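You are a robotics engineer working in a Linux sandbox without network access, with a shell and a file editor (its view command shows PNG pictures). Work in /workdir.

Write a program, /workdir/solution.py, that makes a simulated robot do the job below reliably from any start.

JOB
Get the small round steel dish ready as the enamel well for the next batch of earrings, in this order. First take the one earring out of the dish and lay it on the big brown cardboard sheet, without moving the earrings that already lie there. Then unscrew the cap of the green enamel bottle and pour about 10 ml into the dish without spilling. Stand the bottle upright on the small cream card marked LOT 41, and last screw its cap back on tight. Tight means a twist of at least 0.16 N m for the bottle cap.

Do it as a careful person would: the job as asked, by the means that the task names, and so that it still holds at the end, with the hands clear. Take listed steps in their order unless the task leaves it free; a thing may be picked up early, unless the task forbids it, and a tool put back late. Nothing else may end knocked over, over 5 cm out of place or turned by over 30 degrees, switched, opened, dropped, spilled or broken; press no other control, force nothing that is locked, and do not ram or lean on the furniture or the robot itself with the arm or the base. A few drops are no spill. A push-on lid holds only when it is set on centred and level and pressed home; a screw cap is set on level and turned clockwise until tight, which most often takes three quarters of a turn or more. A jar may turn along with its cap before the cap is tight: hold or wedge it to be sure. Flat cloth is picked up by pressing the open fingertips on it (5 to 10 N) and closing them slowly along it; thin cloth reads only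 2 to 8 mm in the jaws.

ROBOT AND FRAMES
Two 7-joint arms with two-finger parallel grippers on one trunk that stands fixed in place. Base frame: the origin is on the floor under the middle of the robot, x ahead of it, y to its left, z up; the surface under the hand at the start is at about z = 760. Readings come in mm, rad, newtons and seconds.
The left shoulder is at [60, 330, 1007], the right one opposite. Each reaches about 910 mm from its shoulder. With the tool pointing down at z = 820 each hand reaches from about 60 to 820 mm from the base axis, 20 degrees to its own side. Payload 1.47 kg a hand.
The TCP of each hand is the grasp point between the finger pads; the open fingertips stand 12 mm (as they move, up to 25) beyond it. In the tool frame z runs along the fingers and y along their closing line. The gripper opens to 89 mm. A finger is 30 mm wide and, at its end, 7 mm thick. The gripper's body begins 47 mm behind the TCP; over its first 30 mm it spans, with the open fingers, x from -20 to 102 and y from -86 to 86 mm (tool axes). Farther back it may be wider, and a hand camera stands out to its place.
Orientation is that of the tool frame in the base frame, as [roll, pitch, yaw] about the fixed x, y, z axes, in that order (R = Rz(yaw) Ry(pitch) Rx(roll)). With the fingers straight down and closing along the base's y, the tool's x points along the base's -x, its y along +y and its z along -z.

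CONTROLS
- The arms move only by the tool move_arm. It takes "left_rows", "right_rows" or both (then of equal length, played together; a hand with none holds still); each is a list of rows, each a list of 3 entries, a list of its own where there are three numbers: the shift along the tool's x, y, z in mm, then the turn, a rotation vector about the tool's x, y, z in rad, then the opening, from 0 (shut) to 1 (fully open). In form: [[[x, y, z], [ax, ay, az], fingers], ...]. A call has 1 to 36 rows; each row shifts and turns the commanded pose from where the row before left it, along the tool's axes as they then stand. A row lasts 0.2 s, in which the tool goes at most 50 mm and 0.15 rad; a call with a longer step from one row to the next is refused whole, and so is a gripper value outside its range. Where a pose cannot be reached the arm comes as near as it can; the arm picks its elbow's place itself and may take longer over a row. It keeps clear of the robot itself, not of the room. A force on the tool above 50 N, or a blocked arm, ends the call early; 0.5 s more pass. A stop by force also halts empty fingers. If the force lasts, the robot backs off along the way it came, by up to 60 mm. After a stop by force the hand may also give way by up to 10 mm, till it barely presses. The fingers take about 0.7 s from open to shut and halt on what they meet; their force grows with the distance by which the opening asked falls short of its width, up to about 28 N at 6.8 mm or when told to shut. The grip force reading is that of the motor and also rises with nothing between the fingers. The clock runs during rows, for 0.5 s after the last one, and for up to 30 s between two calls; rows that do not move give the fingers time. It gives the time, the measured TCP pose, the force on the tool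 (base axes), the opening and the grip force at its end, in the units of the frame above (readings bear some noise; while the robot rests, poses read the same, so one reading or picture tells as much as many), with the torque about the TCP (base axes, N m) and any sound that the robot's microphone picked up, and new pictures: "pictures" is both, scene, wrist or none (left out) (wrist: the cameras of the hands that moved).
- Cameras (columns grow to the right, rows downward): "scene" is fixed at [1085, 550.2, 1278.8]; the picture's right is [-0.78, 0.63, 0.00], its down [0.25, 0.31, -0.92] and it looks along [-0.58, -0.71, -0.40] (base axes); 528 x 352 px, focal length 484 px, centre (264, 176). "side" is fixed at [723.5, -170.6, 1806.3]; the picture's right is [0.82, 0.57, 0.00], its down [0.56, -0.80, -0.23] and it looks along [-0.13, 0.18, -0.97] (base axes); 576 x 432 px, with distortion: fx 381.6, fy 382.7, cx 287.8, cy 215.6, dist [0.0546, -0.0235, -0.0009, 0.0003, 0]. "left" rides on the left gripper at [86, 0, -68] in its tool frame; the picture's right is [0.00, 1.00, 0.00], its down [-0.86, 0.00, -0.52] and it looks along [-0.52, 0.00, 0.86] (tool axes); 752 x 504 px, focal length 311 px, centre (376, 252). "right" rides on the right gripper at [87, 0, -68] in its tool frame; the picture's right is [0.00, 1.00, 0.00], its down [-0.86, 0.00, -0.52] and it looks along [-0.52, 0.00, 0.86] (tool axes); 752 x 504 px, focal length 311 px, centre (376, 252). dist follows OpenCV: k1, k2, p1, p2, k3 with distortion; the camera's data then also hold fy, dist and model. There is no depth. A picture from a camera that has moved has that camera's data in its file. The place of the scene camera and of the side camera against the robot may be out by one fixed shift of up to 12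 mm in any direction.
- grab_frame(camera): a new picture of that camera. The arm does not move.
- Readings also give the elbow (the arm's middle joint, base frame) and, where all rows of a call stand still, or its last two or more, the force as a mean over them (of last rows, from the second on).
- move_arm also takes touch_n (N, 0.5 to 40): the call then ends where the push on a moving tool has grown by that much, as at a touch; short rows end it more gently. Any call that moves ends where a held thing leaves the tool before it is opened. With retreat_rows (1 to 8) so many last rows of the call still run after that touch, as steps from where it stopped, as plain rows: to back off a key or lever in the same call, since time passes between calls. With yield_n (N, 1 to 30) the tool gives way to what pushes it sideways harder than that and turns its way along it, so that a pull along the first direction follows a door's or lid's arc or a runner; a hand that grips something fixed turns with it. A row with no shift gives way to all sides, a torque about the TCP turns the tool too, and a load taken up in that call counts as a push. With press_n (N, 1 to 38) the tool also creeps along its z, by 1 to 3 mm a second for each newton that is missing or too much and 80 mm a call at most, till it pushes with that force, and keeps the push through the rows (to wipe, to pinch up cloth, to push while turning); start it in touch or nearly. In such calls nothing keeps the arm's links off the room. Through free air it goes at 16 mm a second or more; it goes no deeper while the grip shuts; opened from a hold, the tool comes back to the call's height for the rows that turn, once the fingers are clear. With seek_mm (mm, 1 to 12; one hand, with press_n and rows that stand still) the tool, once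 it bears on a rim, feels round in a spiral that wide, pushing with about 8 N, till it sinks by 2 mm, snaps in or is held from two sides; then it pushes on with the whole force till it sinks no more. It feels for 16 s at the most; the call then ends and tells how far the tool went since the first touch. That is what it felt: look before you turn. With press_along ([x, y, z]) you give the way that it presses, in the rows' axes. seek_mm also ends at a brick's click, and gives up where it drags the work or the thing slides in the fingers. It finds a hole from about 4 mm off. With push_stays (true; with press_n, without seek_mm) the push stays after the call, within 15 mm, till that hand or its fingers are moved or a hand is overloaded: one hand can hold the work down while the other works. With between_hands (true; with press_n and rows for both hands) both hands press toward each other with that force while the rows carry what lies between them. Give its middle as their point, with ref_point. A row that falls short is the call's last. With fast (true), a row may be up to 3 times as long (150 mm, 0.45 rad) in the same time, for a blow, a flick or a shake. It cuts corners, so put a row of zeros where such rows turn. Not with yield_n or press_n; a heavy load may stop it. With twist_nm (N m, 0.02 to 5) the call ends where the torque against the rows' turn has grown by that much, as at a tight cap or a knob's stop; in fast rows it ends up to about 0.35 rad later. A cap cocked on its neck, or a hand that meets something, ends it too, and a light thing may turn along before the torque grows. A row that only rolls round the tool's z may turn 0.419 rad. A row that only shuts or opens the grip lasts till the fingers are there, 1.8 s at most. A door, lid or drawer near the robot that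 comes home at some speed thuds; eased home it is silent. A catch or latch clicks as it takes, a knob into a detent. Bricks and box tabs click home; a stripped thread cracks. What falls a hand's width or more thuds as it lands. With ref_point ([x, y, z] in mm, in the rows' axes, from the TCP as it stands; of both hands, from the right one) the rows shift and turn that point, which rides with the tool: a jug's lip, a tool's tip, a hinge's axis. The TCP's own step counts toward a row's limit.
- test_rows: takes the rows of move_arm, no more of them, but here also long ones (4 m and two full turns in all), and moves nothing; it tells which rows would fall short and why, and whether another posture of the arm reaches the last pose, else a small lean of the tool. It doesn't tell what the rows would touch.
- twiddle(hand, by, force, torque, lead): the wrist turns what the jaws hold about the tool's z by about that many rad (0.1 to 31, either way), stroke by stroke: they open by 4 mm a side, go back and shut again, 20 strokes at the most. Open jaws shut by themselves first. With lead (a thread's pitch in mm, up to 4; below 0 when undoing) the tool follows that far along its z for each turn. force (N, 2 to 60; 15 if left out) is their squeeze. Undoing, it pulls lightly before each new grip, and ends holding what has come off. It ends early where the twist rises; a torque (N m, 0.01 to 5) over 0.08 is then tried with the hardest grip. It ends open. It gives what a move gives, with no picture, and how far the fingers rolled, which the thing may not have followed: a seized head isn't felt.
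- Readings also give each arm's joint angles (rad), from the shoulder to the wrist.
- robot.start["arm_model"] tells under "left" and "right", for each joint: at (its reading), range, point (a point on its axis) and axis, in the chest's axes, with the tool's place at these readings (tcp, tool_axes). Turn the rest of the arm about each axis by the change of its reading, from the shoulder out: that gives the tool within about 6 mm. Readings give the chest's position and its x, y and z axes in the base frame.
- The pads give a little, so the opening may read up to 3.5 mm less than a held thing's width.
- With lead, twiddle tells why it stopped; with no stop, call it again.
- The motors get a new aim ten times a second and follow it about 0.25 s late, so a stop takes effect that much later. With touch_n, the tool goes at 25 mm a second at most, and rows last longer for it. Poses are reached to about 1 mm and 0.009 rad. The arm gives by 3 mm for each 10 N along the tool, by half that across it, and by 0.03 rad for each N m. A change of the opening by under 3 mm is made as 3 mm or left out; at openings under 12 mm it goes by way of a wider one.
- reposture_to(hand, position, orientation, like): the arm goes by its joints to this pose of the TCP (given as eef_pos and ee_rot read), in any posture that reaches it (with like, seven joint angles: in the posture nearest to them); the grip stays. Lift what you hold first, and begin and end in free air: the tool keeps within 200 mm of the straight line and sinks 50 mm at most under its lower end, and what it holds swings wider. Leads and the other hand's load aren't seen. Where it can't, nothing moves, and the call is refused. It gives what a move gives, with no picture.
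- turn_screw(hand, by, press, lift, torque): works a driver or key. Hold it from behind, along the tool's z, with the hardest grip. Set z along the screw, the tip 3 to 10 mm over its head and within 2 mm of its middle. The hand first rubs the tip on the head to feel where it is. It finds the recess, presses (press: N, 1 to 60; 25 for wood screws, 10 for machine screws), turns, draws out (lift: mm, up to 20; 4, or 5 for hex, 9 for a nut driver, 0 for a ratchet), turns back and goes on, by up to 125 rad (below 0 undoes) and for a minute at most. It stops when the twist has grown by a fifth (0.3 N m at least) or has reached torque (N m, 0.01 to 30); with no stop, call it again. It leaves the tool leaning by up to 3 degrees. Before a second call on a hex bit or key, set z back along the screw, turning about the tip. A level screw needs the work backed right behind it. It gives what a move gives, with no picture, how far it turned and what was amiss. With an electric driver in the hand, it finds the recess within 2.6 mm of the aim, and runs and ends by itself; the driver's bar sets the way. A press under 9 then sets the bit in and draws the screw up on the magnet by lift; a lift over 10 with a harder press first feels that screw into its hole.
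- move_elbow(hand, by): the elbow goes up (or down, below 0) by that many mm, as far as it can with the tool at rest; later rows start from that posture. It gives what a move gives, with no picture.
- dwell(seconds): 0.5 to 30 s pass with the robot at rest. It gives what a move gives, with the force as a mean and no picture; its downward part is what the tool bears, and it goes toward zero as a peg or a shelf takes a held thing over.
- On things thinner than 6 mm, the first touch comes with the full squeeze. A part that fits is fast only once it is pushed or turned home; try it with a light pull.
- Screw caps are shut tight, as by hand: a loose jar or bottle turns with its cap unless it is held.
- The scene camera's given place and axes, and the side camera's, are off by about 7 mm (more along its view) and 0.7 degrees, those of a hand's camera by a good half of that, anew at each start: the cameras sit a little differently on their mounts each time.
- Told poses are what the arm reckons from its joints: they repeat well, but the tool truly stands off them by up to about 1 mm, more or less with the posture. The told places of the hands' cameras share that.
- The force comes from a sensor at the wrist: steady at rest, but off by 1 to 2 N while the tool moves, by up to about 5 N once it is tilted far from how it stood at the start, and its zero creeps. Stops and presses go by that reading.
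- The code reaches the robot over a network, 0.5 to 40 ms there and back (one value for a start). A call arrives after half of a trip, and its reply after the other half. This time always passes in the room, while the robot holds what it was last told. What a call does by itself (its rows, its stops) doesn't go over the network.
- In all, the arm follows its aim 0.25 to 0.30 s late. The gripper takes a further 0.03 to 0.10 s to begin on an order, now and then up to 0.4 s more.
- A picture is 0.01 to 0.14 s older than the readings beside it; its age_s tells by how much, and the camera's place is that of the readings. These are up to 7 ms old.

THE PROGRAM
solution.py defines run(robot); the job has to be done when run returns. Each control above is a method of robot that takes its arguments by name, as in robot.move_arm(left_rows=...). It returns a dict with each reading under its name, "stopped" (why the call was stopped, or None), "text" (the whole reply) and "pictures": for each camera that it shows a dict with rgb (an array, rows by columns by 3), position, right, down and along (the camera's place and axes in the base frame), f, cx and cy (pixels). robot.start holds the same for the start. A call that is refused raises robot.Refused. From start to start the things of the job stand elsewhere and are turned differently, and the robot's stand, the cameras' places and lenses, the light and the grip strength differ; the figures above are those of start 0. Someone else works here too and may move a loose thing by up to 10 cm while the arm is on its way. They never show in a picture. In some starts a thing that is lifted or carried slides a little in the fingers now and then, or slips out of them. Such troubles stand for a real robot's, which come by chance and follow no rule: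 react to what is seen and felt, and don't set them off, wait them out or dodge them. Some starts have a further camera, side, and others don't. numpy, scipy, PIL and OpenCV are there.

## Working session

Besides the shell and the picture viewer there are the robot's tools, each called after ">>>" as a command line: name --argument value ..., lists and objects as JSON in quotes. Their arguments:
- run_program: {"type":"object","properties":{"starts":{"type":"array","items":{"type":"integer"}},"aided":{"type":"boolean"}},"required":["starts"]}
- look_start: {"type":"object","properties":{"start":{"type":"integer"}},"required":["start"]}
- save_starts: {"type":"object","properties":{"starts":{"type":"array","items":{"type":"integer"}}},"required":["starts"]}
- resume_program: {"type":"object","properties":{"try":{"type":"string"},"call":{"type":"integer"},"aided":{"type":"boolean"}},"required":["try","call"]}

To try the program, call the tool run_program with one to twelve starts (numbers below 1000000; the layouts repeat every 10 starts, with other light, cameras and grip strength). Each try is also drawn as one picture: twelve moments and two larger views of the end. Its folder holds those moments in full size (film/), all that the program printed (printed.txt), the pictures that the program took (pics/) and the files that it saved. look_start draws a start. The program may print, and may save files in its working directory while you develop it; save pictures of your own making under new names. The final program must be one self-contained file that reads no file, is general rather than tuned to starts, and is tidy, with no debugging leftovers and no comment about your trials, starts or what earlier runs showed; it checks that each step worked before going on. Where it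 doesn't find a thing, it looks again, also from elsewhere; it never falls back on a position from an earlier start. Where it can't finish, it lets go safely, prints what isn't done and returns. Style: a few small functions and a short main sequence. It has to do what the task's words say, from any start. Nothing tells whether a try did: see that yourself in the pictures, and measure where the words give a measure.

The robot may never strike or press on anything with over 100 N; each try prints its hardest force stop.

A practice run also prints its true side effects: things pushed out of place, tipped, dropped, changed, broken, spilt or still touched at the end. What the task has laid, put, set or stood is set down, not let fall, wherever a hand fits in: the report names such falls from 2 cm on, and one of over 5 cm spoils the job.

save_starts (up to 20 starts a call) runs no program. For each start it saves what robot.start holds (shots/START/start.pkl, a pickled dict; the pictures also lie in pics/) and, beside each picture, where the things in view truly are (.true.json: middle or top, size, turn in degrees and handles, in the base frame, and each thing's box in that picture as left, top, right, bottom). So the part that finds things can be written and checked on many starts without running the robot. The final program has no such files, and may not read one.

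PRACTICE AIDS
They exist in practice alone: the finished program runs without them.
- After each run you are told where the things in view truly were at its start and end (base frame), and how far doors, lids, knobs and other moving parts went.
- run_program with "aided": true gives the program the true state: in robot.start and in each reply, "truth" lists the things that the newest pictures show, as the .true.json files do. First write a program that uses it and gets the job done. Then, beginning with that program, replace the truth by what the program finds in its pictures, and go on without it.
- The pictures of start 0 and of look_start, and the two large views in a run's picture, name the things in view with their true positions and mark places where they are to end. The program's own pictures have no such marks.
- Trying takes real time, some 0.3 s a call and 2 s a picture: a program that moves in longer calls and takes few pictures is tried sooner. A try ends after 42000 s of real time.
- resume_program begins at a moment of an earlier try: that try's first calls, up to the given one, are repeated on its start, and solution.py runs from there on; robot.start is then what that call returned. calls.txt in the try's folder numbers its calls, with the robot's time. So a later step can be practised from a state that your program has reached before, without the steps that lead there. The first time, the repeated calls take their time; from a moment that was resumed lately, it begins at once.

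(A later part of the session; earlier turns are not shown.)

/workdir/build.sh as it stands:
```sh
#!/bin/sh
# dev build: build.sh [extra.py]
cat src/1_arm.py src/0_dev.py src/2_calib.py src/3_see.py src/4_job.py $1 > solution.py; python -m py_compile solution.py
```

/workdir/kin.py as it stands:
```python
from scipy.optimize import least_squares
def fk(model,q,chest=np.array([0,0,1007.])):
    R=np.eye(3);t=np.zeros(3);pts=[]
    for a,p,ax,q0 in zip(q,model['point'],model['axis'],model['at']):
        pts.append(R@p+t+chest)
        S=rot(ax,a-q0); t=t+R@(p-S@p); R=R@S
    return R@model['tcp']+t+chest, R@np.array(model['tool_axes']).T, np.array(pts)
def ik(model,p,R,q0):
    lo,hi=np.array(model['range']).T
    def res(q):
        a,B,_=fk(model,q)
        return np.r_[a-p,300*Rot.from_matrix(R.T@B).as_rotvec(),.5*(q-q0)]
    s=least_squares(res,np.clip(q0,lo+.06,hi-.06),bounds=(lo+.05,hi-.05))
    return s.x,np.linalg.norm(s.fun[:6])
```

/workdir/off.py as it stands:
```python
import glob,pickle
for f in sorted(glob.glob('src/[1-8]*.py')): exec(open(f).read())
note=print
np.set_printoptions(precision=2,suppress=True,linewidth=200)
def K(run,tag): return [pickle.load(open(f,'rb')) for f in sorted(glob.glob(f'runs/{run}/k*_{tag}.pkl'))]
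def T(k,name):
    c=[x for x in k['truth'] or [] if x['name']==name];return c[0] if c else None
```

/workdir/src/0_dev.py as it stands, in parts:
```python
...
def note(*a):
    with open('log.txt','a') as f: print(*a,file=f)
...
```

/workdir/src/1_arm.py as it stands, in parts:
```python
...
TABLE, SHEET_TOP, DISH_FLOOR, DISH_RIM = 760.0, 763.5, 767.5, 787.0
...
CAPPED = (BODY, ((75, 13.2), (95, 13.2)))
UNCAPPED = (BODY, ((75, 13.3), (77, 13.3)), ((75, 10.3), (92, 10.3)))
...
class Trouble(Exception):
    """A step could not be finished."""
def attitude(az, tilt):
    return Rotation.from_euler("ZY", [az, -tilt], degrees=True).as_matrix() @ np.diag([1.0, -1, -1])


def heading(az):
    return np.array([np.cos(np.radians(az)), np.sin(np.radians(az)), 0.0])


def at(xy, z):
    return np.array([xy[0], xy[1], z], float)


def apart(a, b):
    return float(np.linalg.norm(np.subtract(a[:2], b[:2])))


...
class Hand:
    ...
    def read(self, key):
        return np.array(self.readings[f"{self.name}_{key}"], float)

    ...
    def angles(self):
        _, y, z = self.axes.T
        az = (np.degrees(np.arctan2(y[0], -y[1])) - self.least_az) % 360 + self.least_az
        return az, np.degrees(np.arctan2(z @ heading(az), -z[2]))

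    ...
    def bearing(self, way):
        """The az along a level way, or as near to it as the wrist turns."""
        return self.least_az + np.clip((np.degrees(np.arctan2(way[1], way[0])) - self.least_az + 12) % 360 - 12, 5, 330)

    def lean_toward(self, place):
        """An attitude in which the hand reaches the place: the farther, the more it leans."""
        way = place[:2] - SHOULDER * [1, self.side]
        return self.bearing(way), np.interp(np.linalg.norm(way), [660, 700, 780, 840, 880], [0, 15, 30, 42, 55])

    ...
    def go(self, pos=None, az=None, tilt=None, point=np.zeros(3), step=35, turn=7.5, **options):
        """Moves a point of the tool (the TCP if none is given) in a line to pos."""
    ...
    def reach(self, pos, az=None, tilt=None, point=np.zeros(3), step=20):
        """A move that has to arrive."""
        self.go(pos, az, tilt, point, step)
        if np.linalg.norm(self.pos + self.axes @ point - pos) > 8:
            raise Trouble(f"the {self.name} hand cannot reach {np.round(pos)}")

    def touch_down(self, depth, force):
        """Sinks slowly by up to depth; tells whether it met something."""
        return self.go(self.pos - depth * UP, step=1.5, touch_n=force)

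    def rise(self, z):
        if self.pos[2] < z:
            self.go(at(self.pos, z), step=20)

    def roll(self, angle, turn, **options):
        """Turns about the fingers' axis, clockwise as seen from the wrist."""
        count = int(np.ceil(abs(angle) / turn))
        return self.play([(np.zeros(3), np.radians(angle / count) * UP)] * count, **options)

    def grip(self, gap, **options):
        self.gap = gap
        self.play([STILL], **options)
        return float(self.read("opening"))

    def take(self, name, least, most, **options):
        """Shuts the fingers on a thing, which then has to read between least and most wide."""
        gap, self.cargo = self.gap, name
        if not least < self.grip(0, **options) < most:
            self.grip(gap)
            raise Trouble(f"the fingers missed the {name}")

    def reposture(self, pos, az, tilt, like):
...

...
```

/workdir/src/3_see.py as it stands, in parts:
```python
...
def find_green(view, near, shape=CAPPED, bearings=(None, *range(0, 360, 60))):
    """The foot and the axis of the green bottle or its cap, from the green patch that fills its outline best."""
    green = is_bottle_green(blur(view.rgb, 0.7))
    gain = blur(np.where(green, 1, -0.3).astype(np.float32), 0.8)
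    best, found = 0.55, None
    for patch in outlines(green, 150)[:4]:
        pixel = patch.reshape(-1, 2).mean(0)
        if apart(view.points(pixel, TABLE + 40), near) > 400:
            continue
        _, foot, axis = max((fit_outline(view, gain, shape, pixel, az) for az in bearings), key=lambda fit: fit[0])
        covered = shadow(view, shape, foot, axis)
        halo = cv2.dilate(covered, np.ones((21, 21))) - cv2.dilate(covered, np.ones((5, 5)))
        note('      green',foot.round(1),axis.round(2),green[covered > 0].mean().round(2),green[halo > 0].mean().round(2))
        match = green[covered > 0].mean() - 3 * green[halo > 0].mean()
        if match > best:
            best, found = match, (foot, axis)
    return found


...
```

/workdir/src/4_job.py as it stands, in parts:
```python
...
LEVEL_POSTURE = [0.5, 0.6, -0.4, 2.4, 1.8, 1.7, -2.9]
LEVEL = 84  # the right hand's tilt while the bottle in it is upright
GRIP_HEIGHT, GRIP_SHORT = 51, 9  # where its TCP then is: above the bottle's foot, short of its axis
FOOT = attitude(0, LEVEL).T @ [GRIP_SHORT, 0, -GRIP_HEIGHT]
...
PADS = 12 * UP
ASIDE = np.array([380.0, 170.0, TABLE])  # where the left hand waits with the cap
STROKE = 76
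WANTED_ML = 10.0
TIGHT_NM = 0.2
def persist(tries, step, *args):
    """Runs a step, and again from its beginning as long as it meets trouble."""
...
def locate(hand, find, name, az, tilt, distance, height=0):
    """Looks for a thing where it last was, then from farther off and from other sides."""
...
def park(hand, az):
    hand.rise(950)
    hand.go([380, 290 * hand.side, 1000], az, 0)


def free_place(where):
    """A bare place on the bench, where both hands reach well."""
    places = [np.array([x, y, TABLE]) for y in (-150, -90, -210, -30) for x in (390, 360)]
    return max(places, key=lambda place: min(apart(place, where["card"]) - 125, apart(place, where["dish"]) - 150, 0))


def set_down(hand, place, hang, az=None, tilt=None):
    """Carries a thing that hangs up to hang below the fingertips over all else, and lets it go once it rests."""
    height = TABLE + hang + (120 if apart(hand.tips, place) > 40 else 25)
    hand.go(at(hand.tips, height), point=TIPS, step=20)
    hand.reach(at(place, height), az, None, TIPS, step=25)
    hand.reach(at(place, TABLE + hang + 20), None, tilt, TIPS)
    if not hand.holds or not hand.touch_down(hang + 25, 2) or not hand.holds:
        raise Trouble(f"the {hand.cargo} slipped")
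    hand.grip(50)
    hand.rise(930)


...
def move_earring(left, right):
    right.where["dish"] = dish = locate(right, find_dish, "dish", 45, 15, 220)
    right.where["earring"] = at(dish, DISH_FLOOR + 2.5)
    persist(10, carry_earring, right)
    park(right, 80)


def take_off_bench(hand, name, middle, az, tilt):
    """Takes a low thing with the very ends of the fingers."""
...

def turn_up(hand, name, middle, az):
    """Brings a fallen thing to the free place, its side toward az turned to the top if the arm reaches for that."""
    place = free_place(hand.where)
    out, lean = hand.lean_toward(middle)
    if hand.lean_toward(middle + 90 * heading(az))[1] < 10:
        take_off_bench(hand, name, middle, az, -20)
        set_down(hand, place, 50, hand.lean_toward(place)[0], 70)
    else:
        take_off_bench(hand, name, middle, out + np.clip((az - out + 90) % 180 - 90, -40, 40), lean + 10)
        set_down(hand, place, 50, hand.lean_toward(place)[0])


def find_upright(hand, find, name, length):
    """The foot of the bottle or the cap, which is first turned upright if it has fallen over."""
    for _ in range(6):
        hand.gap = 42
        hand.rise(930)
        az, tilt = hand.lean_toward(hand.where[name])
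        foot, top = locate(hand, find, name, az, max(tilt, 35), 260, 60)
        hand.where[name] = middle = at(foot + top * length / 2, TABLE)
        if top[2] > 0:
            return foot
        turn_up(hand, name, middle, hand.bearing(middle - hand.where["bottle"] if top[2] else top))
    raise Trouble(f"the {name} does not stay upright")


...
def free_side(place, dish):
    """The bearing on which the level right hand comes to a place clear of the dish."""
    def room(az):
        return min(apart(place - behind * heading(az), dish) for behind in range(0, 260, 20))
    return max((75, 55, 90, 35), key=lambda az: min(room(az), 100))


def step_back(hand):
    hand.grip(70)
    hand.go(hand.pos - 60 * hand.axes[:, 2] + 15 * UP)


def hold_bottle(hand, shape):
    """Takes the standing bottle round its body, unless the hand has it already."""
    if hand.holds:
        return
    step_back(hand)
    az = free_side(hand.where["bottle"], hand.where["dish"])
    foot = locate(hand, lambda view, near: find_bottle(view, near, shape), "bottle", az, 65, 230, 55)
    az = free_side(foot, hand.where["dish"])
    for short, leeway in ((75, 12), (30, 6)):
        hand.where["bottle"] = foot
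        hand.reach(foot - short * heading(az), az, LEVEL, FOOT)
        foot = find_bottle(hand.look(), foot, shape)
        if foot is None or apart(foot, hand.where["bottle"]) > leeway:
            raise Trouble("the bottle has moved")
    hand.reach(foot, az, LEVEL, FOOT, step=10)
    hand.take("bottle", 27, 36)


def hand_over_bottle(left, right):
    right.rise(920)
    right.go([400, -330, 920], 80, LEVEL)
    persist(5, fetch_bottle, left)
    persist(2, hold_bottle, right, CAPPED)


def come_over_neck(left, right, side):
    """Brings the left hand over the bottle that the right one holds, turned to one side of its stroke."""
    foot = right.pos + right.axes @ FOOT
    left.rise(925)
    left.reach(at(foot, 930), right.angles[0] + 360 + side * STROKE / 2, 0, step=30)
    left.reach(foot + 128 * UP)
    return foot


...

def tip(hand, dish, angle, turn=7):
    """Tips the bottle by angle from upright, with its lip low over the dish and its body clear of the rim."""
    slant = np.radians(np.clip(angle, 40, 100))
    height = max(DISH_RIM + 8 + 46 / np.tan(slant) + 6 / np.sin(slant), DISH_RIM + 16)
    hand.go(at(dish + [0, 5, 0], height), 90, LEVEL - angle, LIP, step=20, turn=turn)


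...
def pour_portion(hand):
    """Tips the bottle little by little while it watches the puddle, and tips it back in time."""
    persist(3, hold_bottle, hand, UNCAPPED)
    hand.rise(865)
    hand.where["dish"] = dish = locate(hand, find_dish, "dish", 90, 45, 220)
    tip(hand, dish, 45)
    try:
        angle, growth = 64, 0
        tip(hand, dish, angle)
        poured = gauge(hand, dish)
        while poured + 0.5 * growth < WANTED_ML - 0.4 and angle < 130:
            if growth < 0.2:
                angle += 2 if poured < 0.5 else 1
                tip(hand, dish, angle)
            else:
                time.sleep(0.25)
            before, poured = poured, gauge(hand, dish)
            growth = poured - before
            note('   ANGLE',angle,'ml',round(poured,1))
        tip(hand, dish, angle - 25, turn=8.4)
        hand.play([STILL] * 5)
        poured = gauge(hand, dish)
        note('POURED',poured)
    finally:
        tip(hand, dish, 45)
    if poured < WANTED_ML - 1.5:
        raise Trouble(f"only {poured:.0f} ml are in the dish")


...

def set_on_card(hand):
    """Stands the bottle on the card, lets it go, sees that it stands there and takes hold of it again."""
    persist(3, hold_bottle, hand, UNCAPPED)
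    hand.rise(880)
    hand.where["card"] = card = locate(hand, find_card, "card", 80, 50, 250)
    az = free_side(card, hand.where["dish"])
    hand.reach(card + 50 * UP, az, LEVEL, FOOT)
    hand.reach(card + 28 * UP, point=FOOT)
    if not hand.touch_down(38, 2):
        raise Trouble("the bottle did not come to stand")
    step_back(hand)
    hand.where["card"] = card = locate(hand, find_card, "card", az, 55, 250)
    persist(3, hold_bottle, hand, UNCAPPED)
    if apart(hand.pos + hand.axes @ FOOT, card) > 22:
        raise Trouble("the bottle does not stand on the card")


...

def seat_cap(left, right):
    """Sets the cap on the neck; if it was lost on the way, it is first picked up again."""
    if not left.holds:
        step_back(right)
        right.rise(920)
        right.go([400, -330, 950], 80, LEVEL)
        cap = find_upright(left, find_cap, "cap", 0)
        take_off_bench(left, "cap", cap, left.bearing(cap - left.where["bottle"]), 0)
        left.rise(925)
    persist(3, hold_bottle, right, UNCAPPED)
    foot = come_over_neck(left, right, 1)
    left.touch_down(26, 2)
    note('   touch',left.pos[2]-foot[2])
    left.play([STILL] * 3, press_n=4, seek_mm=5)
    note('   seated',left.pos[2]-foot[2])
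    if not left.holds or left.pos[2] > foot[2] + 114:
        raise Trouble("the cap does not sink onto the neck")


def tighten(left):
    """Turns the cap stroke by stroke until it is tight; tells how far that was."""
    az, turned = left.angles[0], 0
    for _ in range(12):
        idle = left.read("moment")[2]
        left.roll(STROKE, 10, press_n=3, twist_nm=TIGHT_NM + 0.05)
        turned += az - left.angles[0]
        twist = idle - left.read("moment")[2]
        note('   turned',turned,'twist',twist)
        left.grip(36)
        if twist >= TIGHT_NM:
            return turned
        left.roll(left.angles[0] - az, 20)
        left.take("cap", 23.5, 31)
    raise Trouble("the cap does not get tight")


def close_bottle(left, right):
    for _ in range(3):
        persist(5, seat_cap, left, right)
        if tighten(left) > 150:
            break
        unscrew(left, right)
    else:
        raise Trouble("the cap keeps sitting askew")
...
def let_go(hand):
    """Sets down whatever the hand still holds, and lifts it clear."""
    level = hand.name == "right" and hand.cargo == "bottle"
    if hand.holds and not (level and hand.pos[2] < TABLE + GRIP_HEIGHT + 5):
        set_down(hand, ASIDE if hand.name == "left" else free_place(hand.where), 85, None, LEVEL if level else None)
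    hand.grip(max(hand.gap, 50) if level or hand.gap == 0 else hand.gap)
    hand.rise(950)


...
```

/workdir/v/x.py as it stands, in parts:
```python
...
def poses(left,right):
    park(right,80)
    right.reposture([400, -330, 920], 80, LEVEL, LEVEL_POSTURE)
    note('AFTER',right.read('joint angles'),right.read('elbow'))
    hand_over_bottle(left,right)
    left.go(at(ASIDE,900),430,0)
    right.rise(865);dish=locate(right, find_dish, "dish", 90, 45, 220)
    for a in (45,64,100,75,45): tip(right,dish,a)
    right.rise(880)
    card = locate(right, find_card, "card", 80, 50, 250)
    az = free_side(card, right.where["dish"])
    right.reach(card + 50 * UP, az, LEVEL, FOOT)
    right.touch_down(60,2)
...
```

```bash
cd /workdir; for s in 66 63; do echo == $s; grep -E " r |AFTER|TROUBLE" runs/032_start$s/log.txt | sed 's/; the commanded.*//;s/ err .* E / E /' | cut -c1-190 | tail -n +5; done
```

```text
== 66
  28.2 r park/rise go [560.0, -174.0, 950.0, 90.0, 35.0] E [158.0, -290.0, 1285.0] Q [0.7, 0.21, -0.67, 1.97, 0.83, 1.14, -1.95]  
  30.2 r poses/park go [380.0, -290.0, 1000.0, 80.0, 0.0] E [-27.0, -413.0, 1279.0] Q [0.6, -0.58, -0.39, 2.43, -0.22, 1.26, -1.06]  
AFTER [-0.143  0.291 -0.583  2.391  1.114  1.847 -2.772] [ 180.9 -377.  1275. ]
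  33.6 r poses/hand_over_bottle go [400.0, -330.0, 920.0, 80.0, 84.0] E [180.0, -377.0, 1275.0] Q [-0.14, 0.29, -0.58, 2.39, 1.11, 1.85, -2.77]  
  62.8 r step_back/grip at [400.0, -329.8, 919.9] [80.0, 84.0] gap 70>70.3 F [3.3, -0.6, -1.0] Mz 0.5 E [181.0, -377.0, 1275.0] Q [-0.14, 0.29, -0.58, 2.39, 1.11, 1.85, -2.77]  
  63.8 r hold_bottle/step_back go [390.0, -389.0, 941.0, 80.0, 84.0] E [183.0, -393.0, 1270.0] Q [-0.25, 0.33, -0.63, 2.26, 1.01, 1.97, -2.75]  
  65.5 r hold_bottle/locate go [316.0, -315.0, 970.0, 75.0, 65.0] E [52.0, -358.0, 1303.0] Q [-0.09, -0.17, -0.57, 2.84, 0.99, 1.27, -2.69]  
  67.5 r hand_over_bottle/hold_bottle go [332.0, -223.0, 760.0, 75.0, 84.0] E [154.0, -483.0, 1245.0] Q [-1.18, 0.49, 0.56, 2.74, 1.14, 1.23, -3.05]  
  68.7 r hand_over_bottle/hold_bottle go [344.0, -179.0, 760.0, 75.0, 84.0] E [144.0, -517.0, 1223.0] Q [-1.35, 0.64, 0.87, 2.77, 1.23, 0.99, -3.06]  
  70.2 r hand_over_bottle/hold_bottle go [352.0, -149.0, 760.0, 75.0, 84.0] E [136.0, -561.0, 1179.0] Q [-1.44, 0.86, 1.03, 2.78, 1.25, 0.75, -3.06]  
  71.3 r take/grip at [349.4, -156.9, 810.4] [75.0, 84.0] gap 0>32.3 F [3.0, -0.5, -0.7] Mz 0.46 E [136.0, -561.0, 1179.0] Q [-1.44, 0.86, 1.03, 2.78, 1.25, 0.75, -3.06]  
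  76.5 r poses/rise go [349.0, -157.0, 865.0, 75.0, 84.0] E [-46.0, -604.0, 957.0] Q [-2.08, 1.63, 0.9, 2.94, -0.79, 0.4, -1.49]  
  79.0 r poses/locate go [590.0, -164.0, 982.0, 90.0, 45.0] E [231.0, -561.0, 1083.0] Q [-1.12, 1.28, 1.43, 1.95, -0.63, 0.86, -1.13]  
  80.7 r poses/tip go [591.0, -55.0, 849.0, 90.0, 39.0] E [278.0, -512.0, 1096.0] Q [-0.87, 1.22, 1.32, 1.92, -0.73, 0.73, -0.96]  
  82.0 r poses/tip go [591.0, -55.0, 824.0, 90.0, 20.0] E [289.0, -456.0, 1150.0] Q [-0.7, 1.0, 1.22, 1.85, -0.79, 0.86, -0.79]  
  83.8 r poses/tip go [591.0, -55.0, 803.0, 90.0, -16.0] E [309.0, -325.0, 1170.0] Q [-0.15, 0.88, 0.95, 1.5, -0.92, 1.39, -0.58]  
  85.3 r poses/tip go [591.0, -55.0, 814.0, 90.0, 9.0] E [295.0, -421.0, 1166.0] Q [-0.56, 0.92, 1.15, 1.78, -0.83, 0.99, -0.71]  
  87.0 r poses/tip go [591.0, -55.0, 849.0, 90.0, 39.0] E [278.0, -509.0, 1101.0] Q [-0.87, 1.2, 1.31, 1.92, -0.7, 0.72, -0.97]  
  88.2 r poses/rise go [592.0, -97.0, 880.0, 90.0, 39.0] E [269.0, -511.0, 1116.0] Q [-0.9, 1.16, 1.4, 1.92, -0.67, 0.79, -0.94]  
  90.2 r poses/locate go [464.0, -234.0, 971.0, 80.0, 50.0] E [74.0, -618.0, 1082.0] Q [-1.7, 1.29, 1.46, 2.53, -0.72, 0.65, -1.07]  
  92.3 r poses go [488.0, -102.0, 810.0, 75.0, 84.0] E [122.0, -620.0, 977.0] Q [-1.53, 1.61, 1.23, 2.54, -0.75, 0.3, -1.19]  STOP  the arm was blocked (forearm on something outside)
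  96.0 r let_go/set_down go [486.0, -122.0, 965.0, 76.0, 74.0] E [114.0, -622.0, 1019.0] Q [-1.57, 1.52, 1.54, 2.58, -0.64, 0.38, -0.99]  
  99.8 r let_go/set_down go [360.0, -150.0, 965.0, 76.0, 74.0] E [-56.0, -466.0, 1245.0] Q [-2.49, 0.75, 2.31, 2.92, 1.08, 0.87, -2.2]  
  102.0 r let_go/set_down go [360.0, -150.0, 865.0, 76.0, 84.0] E [174.0, -286.0, 1278.0] Q [-2.4, -0.3, 2.11, 2.8, 1.57, 1.74, -2.97]  
  109.8 r set_down/touch_down go [354.0, -175.0, 758.0, 77.0, 84.0] SHORT E [250.0, -166.0, 1167.0] Q [-2.24, -0.91, 2.07, 2.73, 1.83, 2.24, -3.06] {'touch_n': 2} 
  111.0 r set_down/touch_down at [354.0, -176.7, 811.7] [76.0, 84.0] gap 0>31.7 F [3.4, -1.0, -0.2] Mz 0.53 E [252.0, -162.0, 1161.0] Q [-2.24, -0.93, 2.07, 2.72, 1.84, 2.26, -3.06] {'touch_
  112.0 r set_down/grip at [354.0, -176.7, 811.7] [77.0, 84.0] gap 50>50.2 F [3.4, -0.9, -0.9] Mz 0.52 E [252.0, -162.0, 1161.0] Q [-2.24, -0.93, 2.07, 2.72, 1.84, 2.26, -3.06]  
  113.2 r set_down/rise go [354.0, -177.0, 930.0, 77.0, 84.0] SHORT E [206.0, -163.0, 1205.0] Q [-2.06, -0.78, 1.82, 2.8, 1.76, 2.21, -2.94]  
  113.9 r let_go/grip at [353.5, -176.9, 863.8] [77.0, 84.0] gap 50>50.2 F [3.0, -1.1, -0.9] Mz 0.46 E [207.0, -163.0, 1205.0] Q [-2.06, -0.78, 1.82, 2.8, 1.76, 2.21, -2.95]  
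  116.2 r let_go/rise go [354.0, -177.0, 950.0, 77.0, 84.0] E [12.0, -410.0, 1290.0] Q [-2.57, 0.4, 2.24, 2.89, 1.32, 1.24, -2.59]  
== 63
  28.1 r park/rise go [561.0, -174.0, 950.0, 90.0, 35.0] E [159.0, -291.0, 1285.0] Q [0.68, 0.21, -0.66, 1.97, 0.84, 1.14, -1.95]  
  30.1 r poses/park go [380.0, -290.0, 1000.0, 80.0, 0.0] E [-29.0, -412.0, 1279.0] Q [0.59, -0.58, -0.38, 2.43, -0.22, 1.26, -1.06]  
AFTER [-0.152  0.293 -0.576  2.388  1.112  1.848 -2.777] [ 180.9 -377.1 1274.8]
  33.5 r poses/hand_over_bottle go [400.0, -330.0, 920.0, 80.0, 84.0] E [179.0, -377.0, 1276.0] Q [-0.15, 0.29, -0.58, 2.39, 1.11, 1.84, -2.76]  
  62.9 r step_back/grip at [399.7, -329.6, 919.9] [80.0, 84.0] gap 70>70.0 F [-0.6, -0.4, 2.3] Mz -0.04 E [179.0, -377.0, 1276.0] Q [-0.15, 0.29, -0.58, 2.39, 1.11, 1.84, -2.76]  
  63.8 r hold_bottle/step_back go [389.0, -388.0, 941.0, 80.0, 84.0] E [182.0, -393.0, 1271.0] Q [-0.25, 0.33, -0.62, 2.26, 1.01, 1.97, -2.75]  
  65.6 r hold_bottle/locate go [346.0, -314.0, 970.0, 75.0, 65.0] E [80.0, -358.0, 1303.0] Q [-0.04, -0.08, -0.53, 2.76, 1.08, 1.28, -2.69]  
  67.4 r hand_over_bottle/hold_bottle go [359.0, -219.0, 760.0, 75.0, 84.0] E [182.0, -460.0, 1245.0] Q [-0.94, 0.48, 0.41, 2.67, 1.25, 1.31, -3.05]  
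  68.7 r hand_over_bottle/hold_bottle go [371.0, -175.0, 760.0, 75.0, 84.0] E [178.0, -483.0, 1234.0] Q [-1.09, 0.56, 0.71, 2.69, 1.34, 1.12, -3.06]  
  70.1 r hand_over_bottle/hold_bottle go [379.0, -147.0, 760.0, 75.0, 84.0] E [168.0, -531.0, 1198.0] Q [-1.26, 0.76, 0.96, 2.69, 1.35, 0.87, -3.06]  
  71.8 r take/grip at [377.1, -155.0, 810.4] [75.0, 84.0] gap 0>32.0 F [-0.3, -0.6, 2.4] Mz 0.01 E [169.0, -531.0, 1198.0] Q [-1.26, 0.76, 0.95, 2.69, 1.35, 0.87, -3.06]  
  75.2 r poses/rise go [377.0, -155.0, 865.0, 75.0, 84.0] E [126.0, -482.0, 1254.0] Q [-1.46, 0.51, 1.21, 2.78, 1.42, 1.01, -2.92]  
  77.9 r poses/locate go [640.0, -212.0, 982.0, 90.0, 45.0] E [252.0, -431.0, 1211.0] Q [-0.64, 0.67, 0.71, 1.73, 0.45, 0.96, -1.9]  
  79.5 r poses/tip go [640.0, -105.0, 849.0, 90.0, 39.0] E [275.0, -395.0, 1202.0] Q [-0.44, 0.71, 0.66, 1.74, 0.38, 0.78, -1.75]  
  80.7 r poses/tip go [640.0, -105.0, 824.0, 90.0, 20.0] E [271.0, -346.0, 1216.0] Q [-0.19, 0.63, 0.46, 1.72, 0.11, 0.77, -1.47]  
  82.7 r poses/tip go [640.0, -105.0, 803.0, 90.0, -16.0] E [280.0, -257.0, 1194.0] Q [0.28, 0.72, 0.16, 1.42, -0.39, 1.16, -0.97]  
  84.0 r poses/tip go [640.0, -105.0, 814.0, 90.0, 9.0] E [272.0, -320.0, 1216.0] Q [-0.04, 0.62, 0.36, 1.67, -0.06, 0.84, -1.28]  
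  85.6 r poses/tip go [640.0, -105.0, 849.0, 90.0, 39.0] E [274.0, -394.0, 1203.0] Q [-0.44, 0.71, 0.67, 1.75, 0.38, 0.77, -1.75]  
  86.8 r poses/rise go [639.0, -146.0, 880.0, 90.0, 39.0] E [258.0, -390.0, 1221.0] Q [-0.46, 0.62, 0.69, 1.74, 0.39, 0.85, -1.71]  
  89.3 r poses/locate go [507.0, -161.0, 971.0, 80.0, 50.0] E [162.0, -392.0, 1280.0] Q [-0.94, 0.3, 1.04, 2.37, 1.06, 0.69, -2.21]  
  92.3 r poses go [530.0, -28.0, 810.0, 75.0, 84.0] E [263.0, -475.0, 1170.0] Q [-0.81, 0.9, 1.09, 2.24, 1.61, 0.65, -2.9]  
  99.8 r poses/touch_down go [526.0, -37.0, 801.0, 75.0, 84.0] E [287.0, -477.0, 1132.0] Q [-0.74, 1.03, 0.99, 2.17, 1.58, 0.66, -3.0] {'touch_n': 2} STOP  the force on the tool changed by a
```

```bash
cd /workdir; cat > v/k.py <<'E'
exec(open('off.py').read())
s=pickle.load(open('shots/0/start.pkl','rb'))
M={h:{k:np.array(v) for k,v in s['arm_model'][h].items()} for h in('left','right')}
Rot=Rotation
def rot(ax,a): return Rotation.from_rotvec(np.array(ax)/np.linalg.norm(ax)*a).as_matrix()
exec(open('kin.py').read())
def best(m,p,R,q0):
    lo,hi=m['range'].T
    def res(q):
        a,B,pts=fk(m,q)
        return np.r_[a-p,300*Rot.from_matrix(R.T@B).as_rotvec(),0.01*(pts[3][2]-1320)]
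    s=least_squares(res,q0,bounds=(lo-[0,0,0,0,0,0,1],hi+[0,0,0,0,0,0,1]))
    return s.x,np.linalg.norm(s.fun[:6]),fk(m,s.x)[2]
E
cat > v/t.py <<'E'
exec(open('v/k.py').read())
q0=np.array([-0.15,0.29,-0.58,2.39,1.11,1.85,-2.77])
for place in ((360,-150),(390,-150),(430,-200),(488,-102),(471,8),(511,104),(542,58),(530,-30),(590,-150)):
    for az in (45,60,75,90,105,120):
        R=attitude(az,84);p=at(place,TABLE)-R@FOOT
        q,e,pts=best(M['right'],p,R,q0);print(place,az,q,round(e,1),'elbow',pts[3].round(),'wrist',pts[5].round())
E
python v/t.py
```

```text
(360, -150) 45 [ 0.06  0.37 -0.07  3.05  2.34  1.68 -3.32] 0.0 elbow [ 214. -325. 1262.] wrist [ 195. -334.  911.]
(360, -150) 60 [-0.16  0.37 -0.03  2.9   1.91  1.52 -3.26] 0.0 elbow [ 212. -357. 1261.] wrist [ 244. -368.  912.]
(360, -150) 75 [-0.24  0.41 -0.    2.73  1.59  1.47 -3.14] 0.0 elbow [ 220. -369. 1255.] wrist [ 296. -388.  912.]
(360, -150) 90 [-0.24  0.48  0.02  2.55  1.33  1.49 -3.03] 0.0 elbow [ 236. -373. 1243.] wrist [ 351. -397.  912.]
(360, -150) 105 [-0.2   0.56  0.03  2.35  1.11  1.55 -2.93] 0.0 elbow [ 257. -369. 1227.] wrist [ 408. -392.  911.]
(360, -150) 120 [-0.14  0.66  0.03  2.15  0.93  1.66 -2.86] 0.0 elbow [ 279. -358. 1207.] wrist [ 465. -374.  909.]
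(390, -150) 45 [ 0.07  0.36 -0.06  2.98  2.37  1.62 -3.26] 0.0 elbow [ 212. -323. 1263.] wrist [ 222. -331.  912.]
(390, -150) 60 [-0.13  0.38 -0.03  2.82  1.94  1.5  -3.2 ] 0.0 elbow [ 217. -352. 1259.] wrist [ 270. -366.  912.]
(390, -150) 75 [-0.21  0.44 -0.    2.65  1.61  1.47 -3.09] 0.0 elbow [ 228. -366. 1250.] wrist [ 322. -387.  912.]
(390, -150) 90 [-0.22  0.52  0.01  2.46  1.35  1.5  -2.97] 0.0 elbow [ 246. -371. 1236.] wrist [ 377. -397.  911.]
(390, -150) 105 [-0.19  0.61  0.02  2.25  1.12  1.57 -2.88] 0.0 elbow [ 267. -369. 1217.] wrist [ 435. -393.  910.]
(390, -150) 120 [-0.13  0.71  0.03  2.03  0.94  1.69 -2.81] 0.0 elbow [ 289. -359. 1194.] wrist [ 492. -376.  908.]
(430, -200) 45 [-0.18  0.38 -0.05  2.85  2.13  1.53 -3.21] 0.0 elbow [ 214. -361. 1260.] wrist [ 259. -378.  912.]
(430, -200) 60 [-0.31  0.43 -0.02  2.68  1.77  1.47 -3.11] 0.0 elbow [ 221. -382. 1252.] wrist [ 305. -412.  912.]
(430, -200) 75 [-0.35  0.5   0.01  2.49  1.47  1.48 -2.99] 0.0 elbow [ 235. -394. 1239.] wrist [ 355. -435.  912.]
(430, -200) 90 [-0.34  0.59  0.02  2.29  1.23  1.54 -2.89] 0.0 elbow [ 255. -398. 1221.] wrist [ 411. -447.  910.]
(430, -200) 105 [-0.3   0.7   0.03  2.07  1.02  1.65 -2.81] 0.0 elbow [ 278. -395. 1198.] wrist [ 470. -445.  908.]
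(430, -200) 120 [-0.23  0.81  0.03  1.84  0.85  1.78 -2.76] 0.0 elbow [ 302. -385. 1171.] wrist [ 529. -428.  907.]
(488, -102) 45 [ 0.26  0.43 -0.04  2.68  2.57  1.45 -3.11] 0.0 elbow [ 224. -289. 1252.] wrist [ 312. -275.  912.]
(488, -102) 60 [ 0.1   0.48 -0.03  2.55  2.15  1.41 -3.03] 0.0 elbow [ 241. -314. 1243.] wrist [ 358. -311.  912.]
(488, -102) 75 [-0.    0.56 -0.01  2.37  1.79  1.42 -2.93] 0.0 elbow [ 259. -331. 1228.] wrist [ 409. -336.  911.]
(488, -102) 90 [-0.05  0.65  0.    2.16  1.49  1.48 -2.81] 0.0 elbow [ 280. -341. 1207.] wrist [ 463. -349.  908.]
(488, -102) 105 [-0.06  0.77  0.02  1.92  1.25  1.6  -2.71] 0.0 elbow [ 302. -343. 1180.] wrist [ 521. -349.  905.]
(488, -102) 120 [-0.03  0.92  0.03  1.64  1.05  1.75 -2.62] 0.0 elbow [ 324. -337. 1144.] wrist [ 579. -335.  902.]
(471, 8) 45 [ 0.62  0.46 -0.01  2.58  2.97  1.37 -3.12] 0.0 elbow [ 204. -227. 1246.] wrist [ 296. -165.  912.]
(471, 8) 60 [ 0.46  0.49 -0.03  2.51  2.51  1.36 -3.05] 0.0 elbow [ 226. -249. 1240.] wrist [ 341. -202.  912.]
(471, 8) 75 [ 0.33  0.55 -0.03  2.37  2.11  1.36 -2.95] 0.0 elbow [ 249. -267. 1228.] wrist [ 393. -226.  911.]
(471, 8) 90 [ 0.24  0.64 -0.01  2.18  1.76  1.41 -2.83] 0.0 elbow [ 272. -278. 1210.] wrist [ 448. -239.  909.]
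(471, 8) 105 [ 0.2   0.76  0.01  1.95  1.47  1.5  -2.71] 0.0 elbow [ 295. -283. 1184.] wrist [ 504. -239.  905.]
(471, 8) 120 [ 0.19  0.9   0.02  1.68  1.23  1.64 -2.6 ] 0.0 elbow [ 317. -280. 1148.] wrist [ 561. -226.  902.]
(511, 104) 45 [ 0.46  0.62  0.27  2.25  3.05  1.17 -3.28] 0.0 elbow [ 244. -223. 1215.] wrist [344. -78. 912.]
(511, 104) 60 [ 0.64  0.62 -0.03  2.22  2.68  1.2  -2.99] 0.0 elbow [ 231. -203. 1215.] wrist [ 378. -104.  912.]
(511, 104) 75 [ 0.53  0.68 -0.03  2.1   2.28  1.24 -2.86] 0.0 elbow [ 255. -218. 1202.] wrist [ 426. -129.  909.]
(511, 104) 90 [ 0.44  0.77 -0.02  1.93  1.92  1.31 -2.72] 0.0 elbow [ 279. -229. 1181.] wrist [ 480. -143.  906.]
(511, 104) 105 [ 0.37  0.9  -0.    1.68  1.61  1.43 -2.58] 0.0 elbow [ 304. -235. 1149.] wrist [ 536. -146.  901.]
(511, 104) 120 [ 0.34  1.07  0.02  1.35  1.36  1.6  -2.43] 0.0 elbow [ 326. -235. 1101.] wrist [ 592. -136.  894.]
(542, 58) 45 [ 0.63  0.59 -0.01  2.28  2.96  1.2  -3.09] 0.0 elbow [ 228. -209. 1221.] wrist [ 365. -113.  912.]
(542, 58) 60 [ 0.51  0.62 -0.03  2.21  2.54  1.22 -2.95] 0.0 elbow [ 247. -227. 1214.] wrist [ 406. -149.  911.]
(542, 58) 75 [ 0.4   0.69 -0.03  2.08  2.15  1.26 -2.82] 0.0 elbow [ 270. -243. 1199.] wrist [ 455. -174.  908.]
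(542, 58) 90 [ 0.32  0.79 -0.01  1.88  1.8   1.35 -2.68] 0.0 elbow [ 294. -254. 1175.] wrist [ 508. -189.  904.]
(542, 58) 105 [ 0.26  0.93  0.    1.61  1.51  1.48 -2.54] 0.0 elbow [ 317. -260. 1139.] wrist [ 565. -193.  899.]
(542, 58) 120 [ 0.24  1.13  0.02  1.25  1.29  1.67 -2.4 ] 0.0 elbow [ 339. -260. 1085.] wrist [ 622. -183.  892.]
(530, -30) 45 [ 0.44  0.51 -0.02  2.47  2.77  1.32 -3.07] 0.0 elbow [ 230. -251. 1238.] wrist [ 352. -201.  912.]
(530, -30) 60 [ 0.3   0.55 -0.03  2.37  2.34  1.32 -2.97] 0.0 elbow [ 250. -272. 1229.] wrist [ 396. -237.  911.]
(530, -30) 75 [ 0.19  0.63 -0.02  2.21  1.96  1.35 -2.86] 0.0 elbow [ 271. -290. 1213.] wrist [ 445. -263.  909.]
(530, -30) 90 [ 0.12  0.73 -0.    2.    1.64  1.43 -2.73] 0.0 elbow [ 294. -301. 1189.] wrist [ 500. -277.  906.]
(530, -30) 105 [ 0.09  0.87  0.01  1.74  1.37  1.56 -2.61] 0.0 elbow [ 316. -306. 1156.] wrist [ 557. -279.  902.]
(530, -30) 120 [ 0.09  1.04  0.03  1.41  1.17  1.73 -2.5 ] 0.0 elbow [ 338. -302. 1110.] wrist [ 615. -268.  897.]
(590, -150) 45 [ 0.07  0.55 -0.03  2.37  2.38  1.32 -2.98] 0.0 elbow [ 258. -317. 1229.] wrist [ 407. -316.  911.]
(590, -150) 60 [-0.04  0.63 -0.02  2.22  1.99  1.35 -2.86] 0.0 elbow [ 274. -339. 1214.] wrist [ 448. -353.  909.]
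(590, -150) 75 [-0.11  0.73 -0.01  2.01  1.67  1.42 -2.74] 0.0 elbow [ 293. -356. 1191.] wrist [ 497. -381.  906.]
(590, -150) 90 [-0.14  0.86  0.01  1.75  1.4   1.54 -2.62] 0.0 elbow [ 314. -366. 1158.] wrist [ 552. -398.  902.]
(590, -150) 105 [-0.15  1.03  0.02  1.43  1.18  1.72 -2.5 ] 0.0 elbow [ 335. -369. 1113.] wrist [ 610. -401.  897.]
(590, -150) 120 [-0.13  1.27  0.06  0.97  1.02  1.95 -2.37] 0.1 elbow [ 353. -365. 1044.] wrist [ 668. -392.  891.]
```

```bash
cd /workdir; cat > v/t.py <<'E'
exec(open('v/k.py').read())
m=M['right']
def sw(p,R,q0,q3):
    def res(q):
        a,B,pts=fk(m,q)
        return np.r_[a-p,300*Rot.from_matrix(R.T@B).as_rotvec(),100*(q[2]-q3)]
    s=least_squares(res,q0);return s.x,np.linalg.norm(s.fun),fk(m,s.x)[2]
for place,az in (((390,-150),75),((440,-150),80),((530,-30),75)):
    R=attitude(az,84);p=at(place,TABLE)-R@FOOT
    q=best(m,p,R,np.array([-0.15,0.29,-0.58,2.39,1.11,1.85,-2.77]))[0]
    for rng in (np.arange(0,-1.3,-.4),np.arange(0.3,1.3,.3)):
        qq=q
        for q3 in rng:
            qq,e,pts=sw(p,R,qq,q3);print(place,az,qq,round(e,1),'elbow',pts[3].round(),'wrist',pts[5].round())
L={}
for i in range(10):
    import json
    t={}
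    for f in glob.glob(f'shots/{i}/pics/*.true.json'):
        j=json.load(open(f));j=j if isinstance(j,list) else j.get('things',j)
        for x in j: t[x['name']]=x
    d,c=np.array(t['steel dish']['centre']),np.array(t['lot card']['centre'])
    print(i,d[:2],c[:2],t['lot card']['yaw'],[ (az,round(min(apart(c-b*heading(az),d) for b in range(0,260,20)))) for az in (55,65,75,80,90)])
E
python v/t.py
```

```text
(390, -150) 75 [-0.21  0.44  0.    2.65  1.61  1.46 -3.09] 0.0 elbow [ 228. -367. 1250.] wrist [ 322. -387.  912.]
(390, -150) 75 [ 0.21  0.48 -0.4   2.65  1.69  1.64 -3.07] 0.0 elbow [ 238. -313. 1245.] wrist [ 321. -387.  912.]
(390, -150) 75 [ 0.65  0.63 -0.8   2.66  1.8   1.89 -3.04] 0.0 elbow [ 245. -237. 1221.] wrist [ 318. -386.  912.]
(390, -150) 75 [ 1.19  1.26 -1.15  2.73  2.34  2.52 -2.69] 6.0 elbow [ 212.  -83. 1075.] wrist [ 295. -381.  908.]
(390, -150) 75 [-0.53  0.46  0.3   2.65  1.56  1.33 -3.09] 0.0 elbow [ 219. -405. 1247.] wrist [ 322. -387.  912.]
(390, -150) 75 [-0.85  0.53  0.6   2.65  1.49  1.18 -3.08] 0.0 elbow [ 205. -451. 1237.] wrist [ 322. -387.  912.]
(390, -150) 75 [-1.19  0.72  0.9   2.66  1.37  0.93 -3.05] 0.0 elbow [ 179. -516. 1206.] wrist [ 319. -386.  912.]
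(390, -150) 75 [-1.59  1.23  1.15  2.73  0.86  0.41 -2.74] 6.0 elbow [ 104. -614. 1086.] wrist [ 297. -380.  909.]
(440, -150) 80 [-0.18  0.52 -0.    2.44  1.54  1.47 -2.96] 0.0 elbow [ 249. -365. 1234.] wrist [ 384. -391.  911.]
(440, -150) 80 [ 0.22  0.57 -0.4   2.44  1.64  1.67 -2.96] 0.0 elbow [ 258. -307. 1228.] wrist [ 384. -390.  911.]
(440, -150) 80 [ 0.63  0.74 -0.8   2.45  1.79  1.94 -2.92] 0.0 elbow [ 263. -229. 1199.] wrist [ 381. -390.  911.]
(440, -150) 80 [ 1.15  1.45 -1.18  2.54  2.53  2.61 -2.48] 1.6 elbow [ 225.  -83. 1021.] wrist [ 351. -386.  897.]
(440, -150) 80 [-0.49  0.55  0.3   2.44  1.47  1.33 -2.95] 0.0 elbow [ 240. -408. 1231.] wrist [ 383. -390.  911.]
(440, -150) 80 [-0.79  0.63  0.6   2.45  1.37  1.16 -2.93] 0.0 elbow [ 226. -457. 1218.] wrist [ 382. -390.  911.]
(440, -150) 80 [-1.11  0.82  0.9   2.46  1.21  0.91 -2.86] 0.0 elbow [ 202. -523. 1183.] wrist [ 377. -389.  909.]
(440, -150) 80 [-1.48  1.33  1.14  2.55  0.54  0.46 -2.42] 6.0 elbow [ 135. -614. 1057.] wrist [ 347. -385.  896.]
(530, -30) 75 [ 0.17  0.63 -0.    2.21  1.96  1.34 -2.86] 0.0 elbow [ 272. -293. 1213.] wrist [ 446. -263.  909.]
(530, -30) 75 [ 0.56  0.67 -0.4   2.23  2.09  1.54 -2.78] 0.0 elbow [ 258. -230. 1206.] wrist [ 440. -262.  907.]
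(530, -30) 75 [ 0.96  0.86 -0.8   2.26  2.29  1.79 -2.63] 0.0 elbow [ 232. -150. 1171.] wrist [ 430. -259.  903.]
(530, -30) 75 [ 1.63  2.02 -1.2   2.3   3.62  2.05 -1.57] 0.0 elbow [ 93. -72. 863.] wrist [ 391. -256.  837.]
(530, -30) 75 [-0.12  0.66  0.3   2.2   1.87  1.19 -2.91] 0.0 elbow [ 279. -340. 1208.] wrist [ 449. -264.  910.]
(530, -30) 75 [-0.4   0.75  0.6   2.19  1.77  1.01 -2.95] 0.0 elbow [ 285. -393. 1192.] wrist [ 452. -264.  911.]
(530, -30) 75 [-0.67  0.94  0.9   2.18  1.63  0.75 -2.98] 0.0 elbow [ 286. -457. 1152.] wrist [ 455. -265.  911.]
(530, -30) 75 [-0.92  1.34  1.2   2.19  1.32  0.34 -2.93] 0.0 elbow [ 274. -531. 1056.] wrist [ 451. -264.  911.]
0 [590. -60.] [480.  20.] 90.0 [(55, 136), (65, 134), (75, 127), (80, 122), (90, 110)]
1 [640. -60.] [532.  69.] -114.0 [(55, 163), (65, 153), (75, 138), (80, 129), (90, 108)]
2 [590. -60.] [483.  -7.] 8.0 [(55, 119), (65, 119), (75, 117), (80, 115), (90, 107)]
3 [ 640. -110.] [530. -30.] 90.0 [(55, 136), (65, 134), (75, 127), (80, 122), (90, 110)]
4 [ 590. -110.] [471.   1.] 84.0 [(55, 161), (65, 155), (75, 144), (80, 137), (90, 119)]
5 [ 590. -110.] [471.   8.] -178.0 [(55, 165), (65, 158), (75, 146), (80, 138), (90, 119)]
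6 [590. -60.] [ 488. -102.] 0.0 [(55, 110), (65, 110), (75, 110), (80, 110), (90, 110)]
7 [640. -60.] [542.  58.] -104.0 [(55, 148), (65, 139), (75, 125), (80, 117), (90, 98)]
8 [590. -60.] [480.  20.] 90.0 [(55, 136), (65, 134), (75, 127), (80, 122), (90, 110)]
9 [590. -10.] [511. 104.] 76.0 [(55, 130), (65, 120), (75, 106), (80, 98), (90, 79)]
```

```bash
cd /workdir; cp -r src old/src_ctx5a; python - <<'E'
p='src/4_job.py';s=open(p).read()
def rep(a,b,n=1):
    global s
    assert s.count(a)>=1,a
    s=s.replace(a,b)
def between(a,b,new):
    global s
    i=s.index(a);j=s.index(b,i);s=s[:i]+new+s[j:]
rep('''ASIDE = np.array([380.0, 170.0, TABLE])  # where the left hand waits with the cap
''','''ASIDE = np.array([380.0, 170.0, TABLE])  # where the left hand waits with the cap
ROOMY = np.array([370.0, -170.0, TABLE])  # where it has room to lie low
''')
between('def free_place(','def set_down(','''def free_place(where):
    """A bare place on the bench, where both hands reach well."""
    places = [np.array([450, y, TABLE]) for y in (-150, -80, 0, 70)]
    return max(places, key=lambda place: min(apart(place, where["card"]) - 100, apart(place, where["dish"]) - 120, 0))


''')
between('def turn_up(','def find_upright(','''def turn_up(hand, name, middle, az):
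    """Brings a fallen thing nearer, and turns its side toward az to the top if the arm reaches for that."""
    out, lean = hand.lean_toward(middle)
    if hand.lean_toward(middle + 90 * heading(az))[1] < 10:
        take_off_bench(hand, name, middle, az, -20)
        set_down(hand, ROOMY, 50, 305, 70)
    else:
        take_off_bench(hand, name, middle, out + np.clip((az - out + 90) % 180 - 90, -40, 40), lean + 10)
        set_down(hand, ROOMY, 50, 305)


''')
rep("return max((75, 55, 90, 35),","return max((80, 70, 55, 95),")
between('def hold_bottle(','    az = free_side(hand.where["bottle"]','''def stand_back(hand):
    """Takes the level right hand out of the left one's way."""
    step_back(hand)
    hand.rise(920)
    hand.go(BACK, 80, LEVEL)


def hold_bottle(hand, shape):
    """Takes the standing bottle round its body, unless the hand has it already."""
    if hand.holds:
        return
    step_back(hand)
''')
rep('''    right.rise(920)
    right.go([400, -330, 920], 80, LEVEL)
    persist(5, fetch''','''    stand_back(right)
    persist(5, fetch''')
rep('STROKE = 76','BACK = np.array([440.0, -330.0, 930.0])  # where the right hand waits\nSTROKE = 76')
rep('''    right.reposture([400, -330, 920], 80, LEVEL, LEVEL_POSTURE)
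''','''    for name, find in (("dish", find_dish), ("card", find_card)):
        right.where[name] = locate(right, find, name, 70, 25, 260)
    right.go(BACK + [0, 60, 30], 80, 60)
    right.reposture(BACK + [0, 60, -15], 80, LEVEL, LEVEL_POSTURE)
''')
rep('''    persist(10, carry_earring, right)
    park(right, 80)
''','''    persist(9, carry_earring, right)
''')
rep('''def tip(hand''','''def carry_bottle(hand, place):
    """Carries the open bottle upright and just clear of the bench, by a lane beside the dish."""
    lane = hand.where["dish"][1] - 80
    for xy in ((hand.foot[0], lane), (place[0], lane), place):
        hand.go(at(hand.foot, max(hand.foot[2], TABLE + 18)), point=FOOT) if hand.foot[2] < TABLE + 10 else None
        hand.reach(at(xy, TABLE + 18), free_side(place, hand.where["dish"]), LEVEL, FOOT)


def tip(hand''')
between('def carry_bottle(','def tip(hand','''def carry_bottle(hand, place):
    """Carries the open bottle upright and just clear of the bench, by a lane beside the dish."""
    x, lane = foot_of(hand)[0], hand.where["dish"][1] - 80
    hand.rise(TABLE + GRIP_HEIGHT + 18)
    for xy in ((x, lane), (place[0], lane), place):
        hand.reach(at(xy, TABLE + 18), free_side(place, hand.where["dish"]), LEVEL, FOOT)


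''')
rep('''def step_back(hand):''','''def foot_of(hand):
    return hand.pos + hand.axes @ FOOT


def step_back(hand):''')
rep("foot = right.pos + right.axes @ FOOT","foot = foot_of(right)")
rep("apart(hand.pos + hand.axes @ FOOT, card)","apart(foot_of(hand), card)")
rep('''    hand.rise(865)
    hand.where["dish"] = dish''','''    carry_bottle(hand, hand.where["dish"] - [0, 80, 0])
    hand.where["dish"] = dish''')
between('def set_on_card(','    persist(3, hold_bottle, hand, UNCAPPED)\n    if apart','''def stand_bottle(hand, place):
    carry_bottle(hand, place)
    if not hand.touch_down(28, 2):
        raise Trouble("the bottle did not come to stand")
    step_back(hand)


def set_on_card(hand):
    """Stands the bottle on the card, sees that it stands there and takes hold of it again."""
    persist(3, hold_bottle, hand, UNCAPPED)
    stand_bottle(hand, hand.where["card"])
    hand.where["card"] = card = locate(hand, find_card, "card", hand.angles[0], 55, 250)
''')
between('def seat_cap(','    foot = come_over_neck(left, right, 1)','''def pick_up_cap(hand):
    if hand.holds:
        set_down(hand, ROOMY, 50)
    cap = find_upright(hand, find_cap, "cap", 0)
    take_off_bench(hand, "cap", cap, hand.bearing(cap - hand.where["bottle"]), 0)
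    hand.rise(925)


def seat_cap(left, right):
    """Sets the cap on the neck; if it was lost on the way, it is first picked up again."""
    if not left.holds:
        stand_back(right)
        persist(4, pick_up_cap, left)
    if not right.holds:
        left.go(at(ASIDE, 925), 430, 0)
        persist(3, hold_bottle, right, UNCAPPED)
''')
between('''        idle = left.read("moment")[2]''','''    raise Trouble("the cap does not get tight")''','''        left.take("cap", 23.5, 31)
        idle = left.read("moment")[2]
        left.roll(STROKE, 10, press_n=3, twist_nm=TIGHT_NM + 0.05)
        turned += az - left.angles[0]
        twist = idle - left.read("moment")[2]
        note('   turned',turned,'twist',twist)
        left.grip(36)
        if twist >= TIGHT_NM:
            return turned
        left.roll(left.angles[0] - az, 20)
''')
between('''    level = hand.name''','''    hand.rise(950)


STEPS''','''    if hand.holds and hand.name == "right" and hand.cargo == "bottle":
        step_back(hand) if foot_of(hand)[2] < TABLE + 5 else stand_bottle(hand, hand.where["card"])
    elif hand.holds:
        set_down(hand, ASIDE if hand.name == "left" else ROOMY, 85)
''')
open(p,'w').write(s)
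p='src/3_see.py';s=open(p).read()
rep('''        note('      green',foot.round(1),axis.round(2),green[covered > 0].mean().round(2),green[halo > 0].mean().round(2))
        match = green[covered > 0].mean() - 3 * green[halo > 0].mean()
''','''        match = cv2.mean(green.astype(np.uint8), covered)[0] - 3 * cv2.mean(green.astype(np.uint8), halo)[0]
        note('      green',foot.round(1),axis.round(2),round(match,2))
''')
open(p,'w').write(s)
E
cat > e22.py <<'E'
def unscrew(left,right):
    left.gap=36;foot=come_over_neck(left,right,-1);left.go(None,left.angles[0]+STROKE)
def poses(left,right):
    carry_bottle(right,right.where["dish"]-[0,80,0]);dish=locate(right, find_dish, "dish", 90, 45, 220)
    for a in (45,64,105,80,45): tip(right,dish,a)
    globals()['UNCAPPED']=CAPPED
    set_on_card(right);come_over_neck(left,right,1);left.go(None,left.angles[0]-STROKE);park(left,420);step_back(right)
STEPS=(STEPS[0],STEPS[2],('p',poses))
E
cat dev.py e22.py > v/x.py; ./build.sh v/x.py
```

```text
(no output)
```

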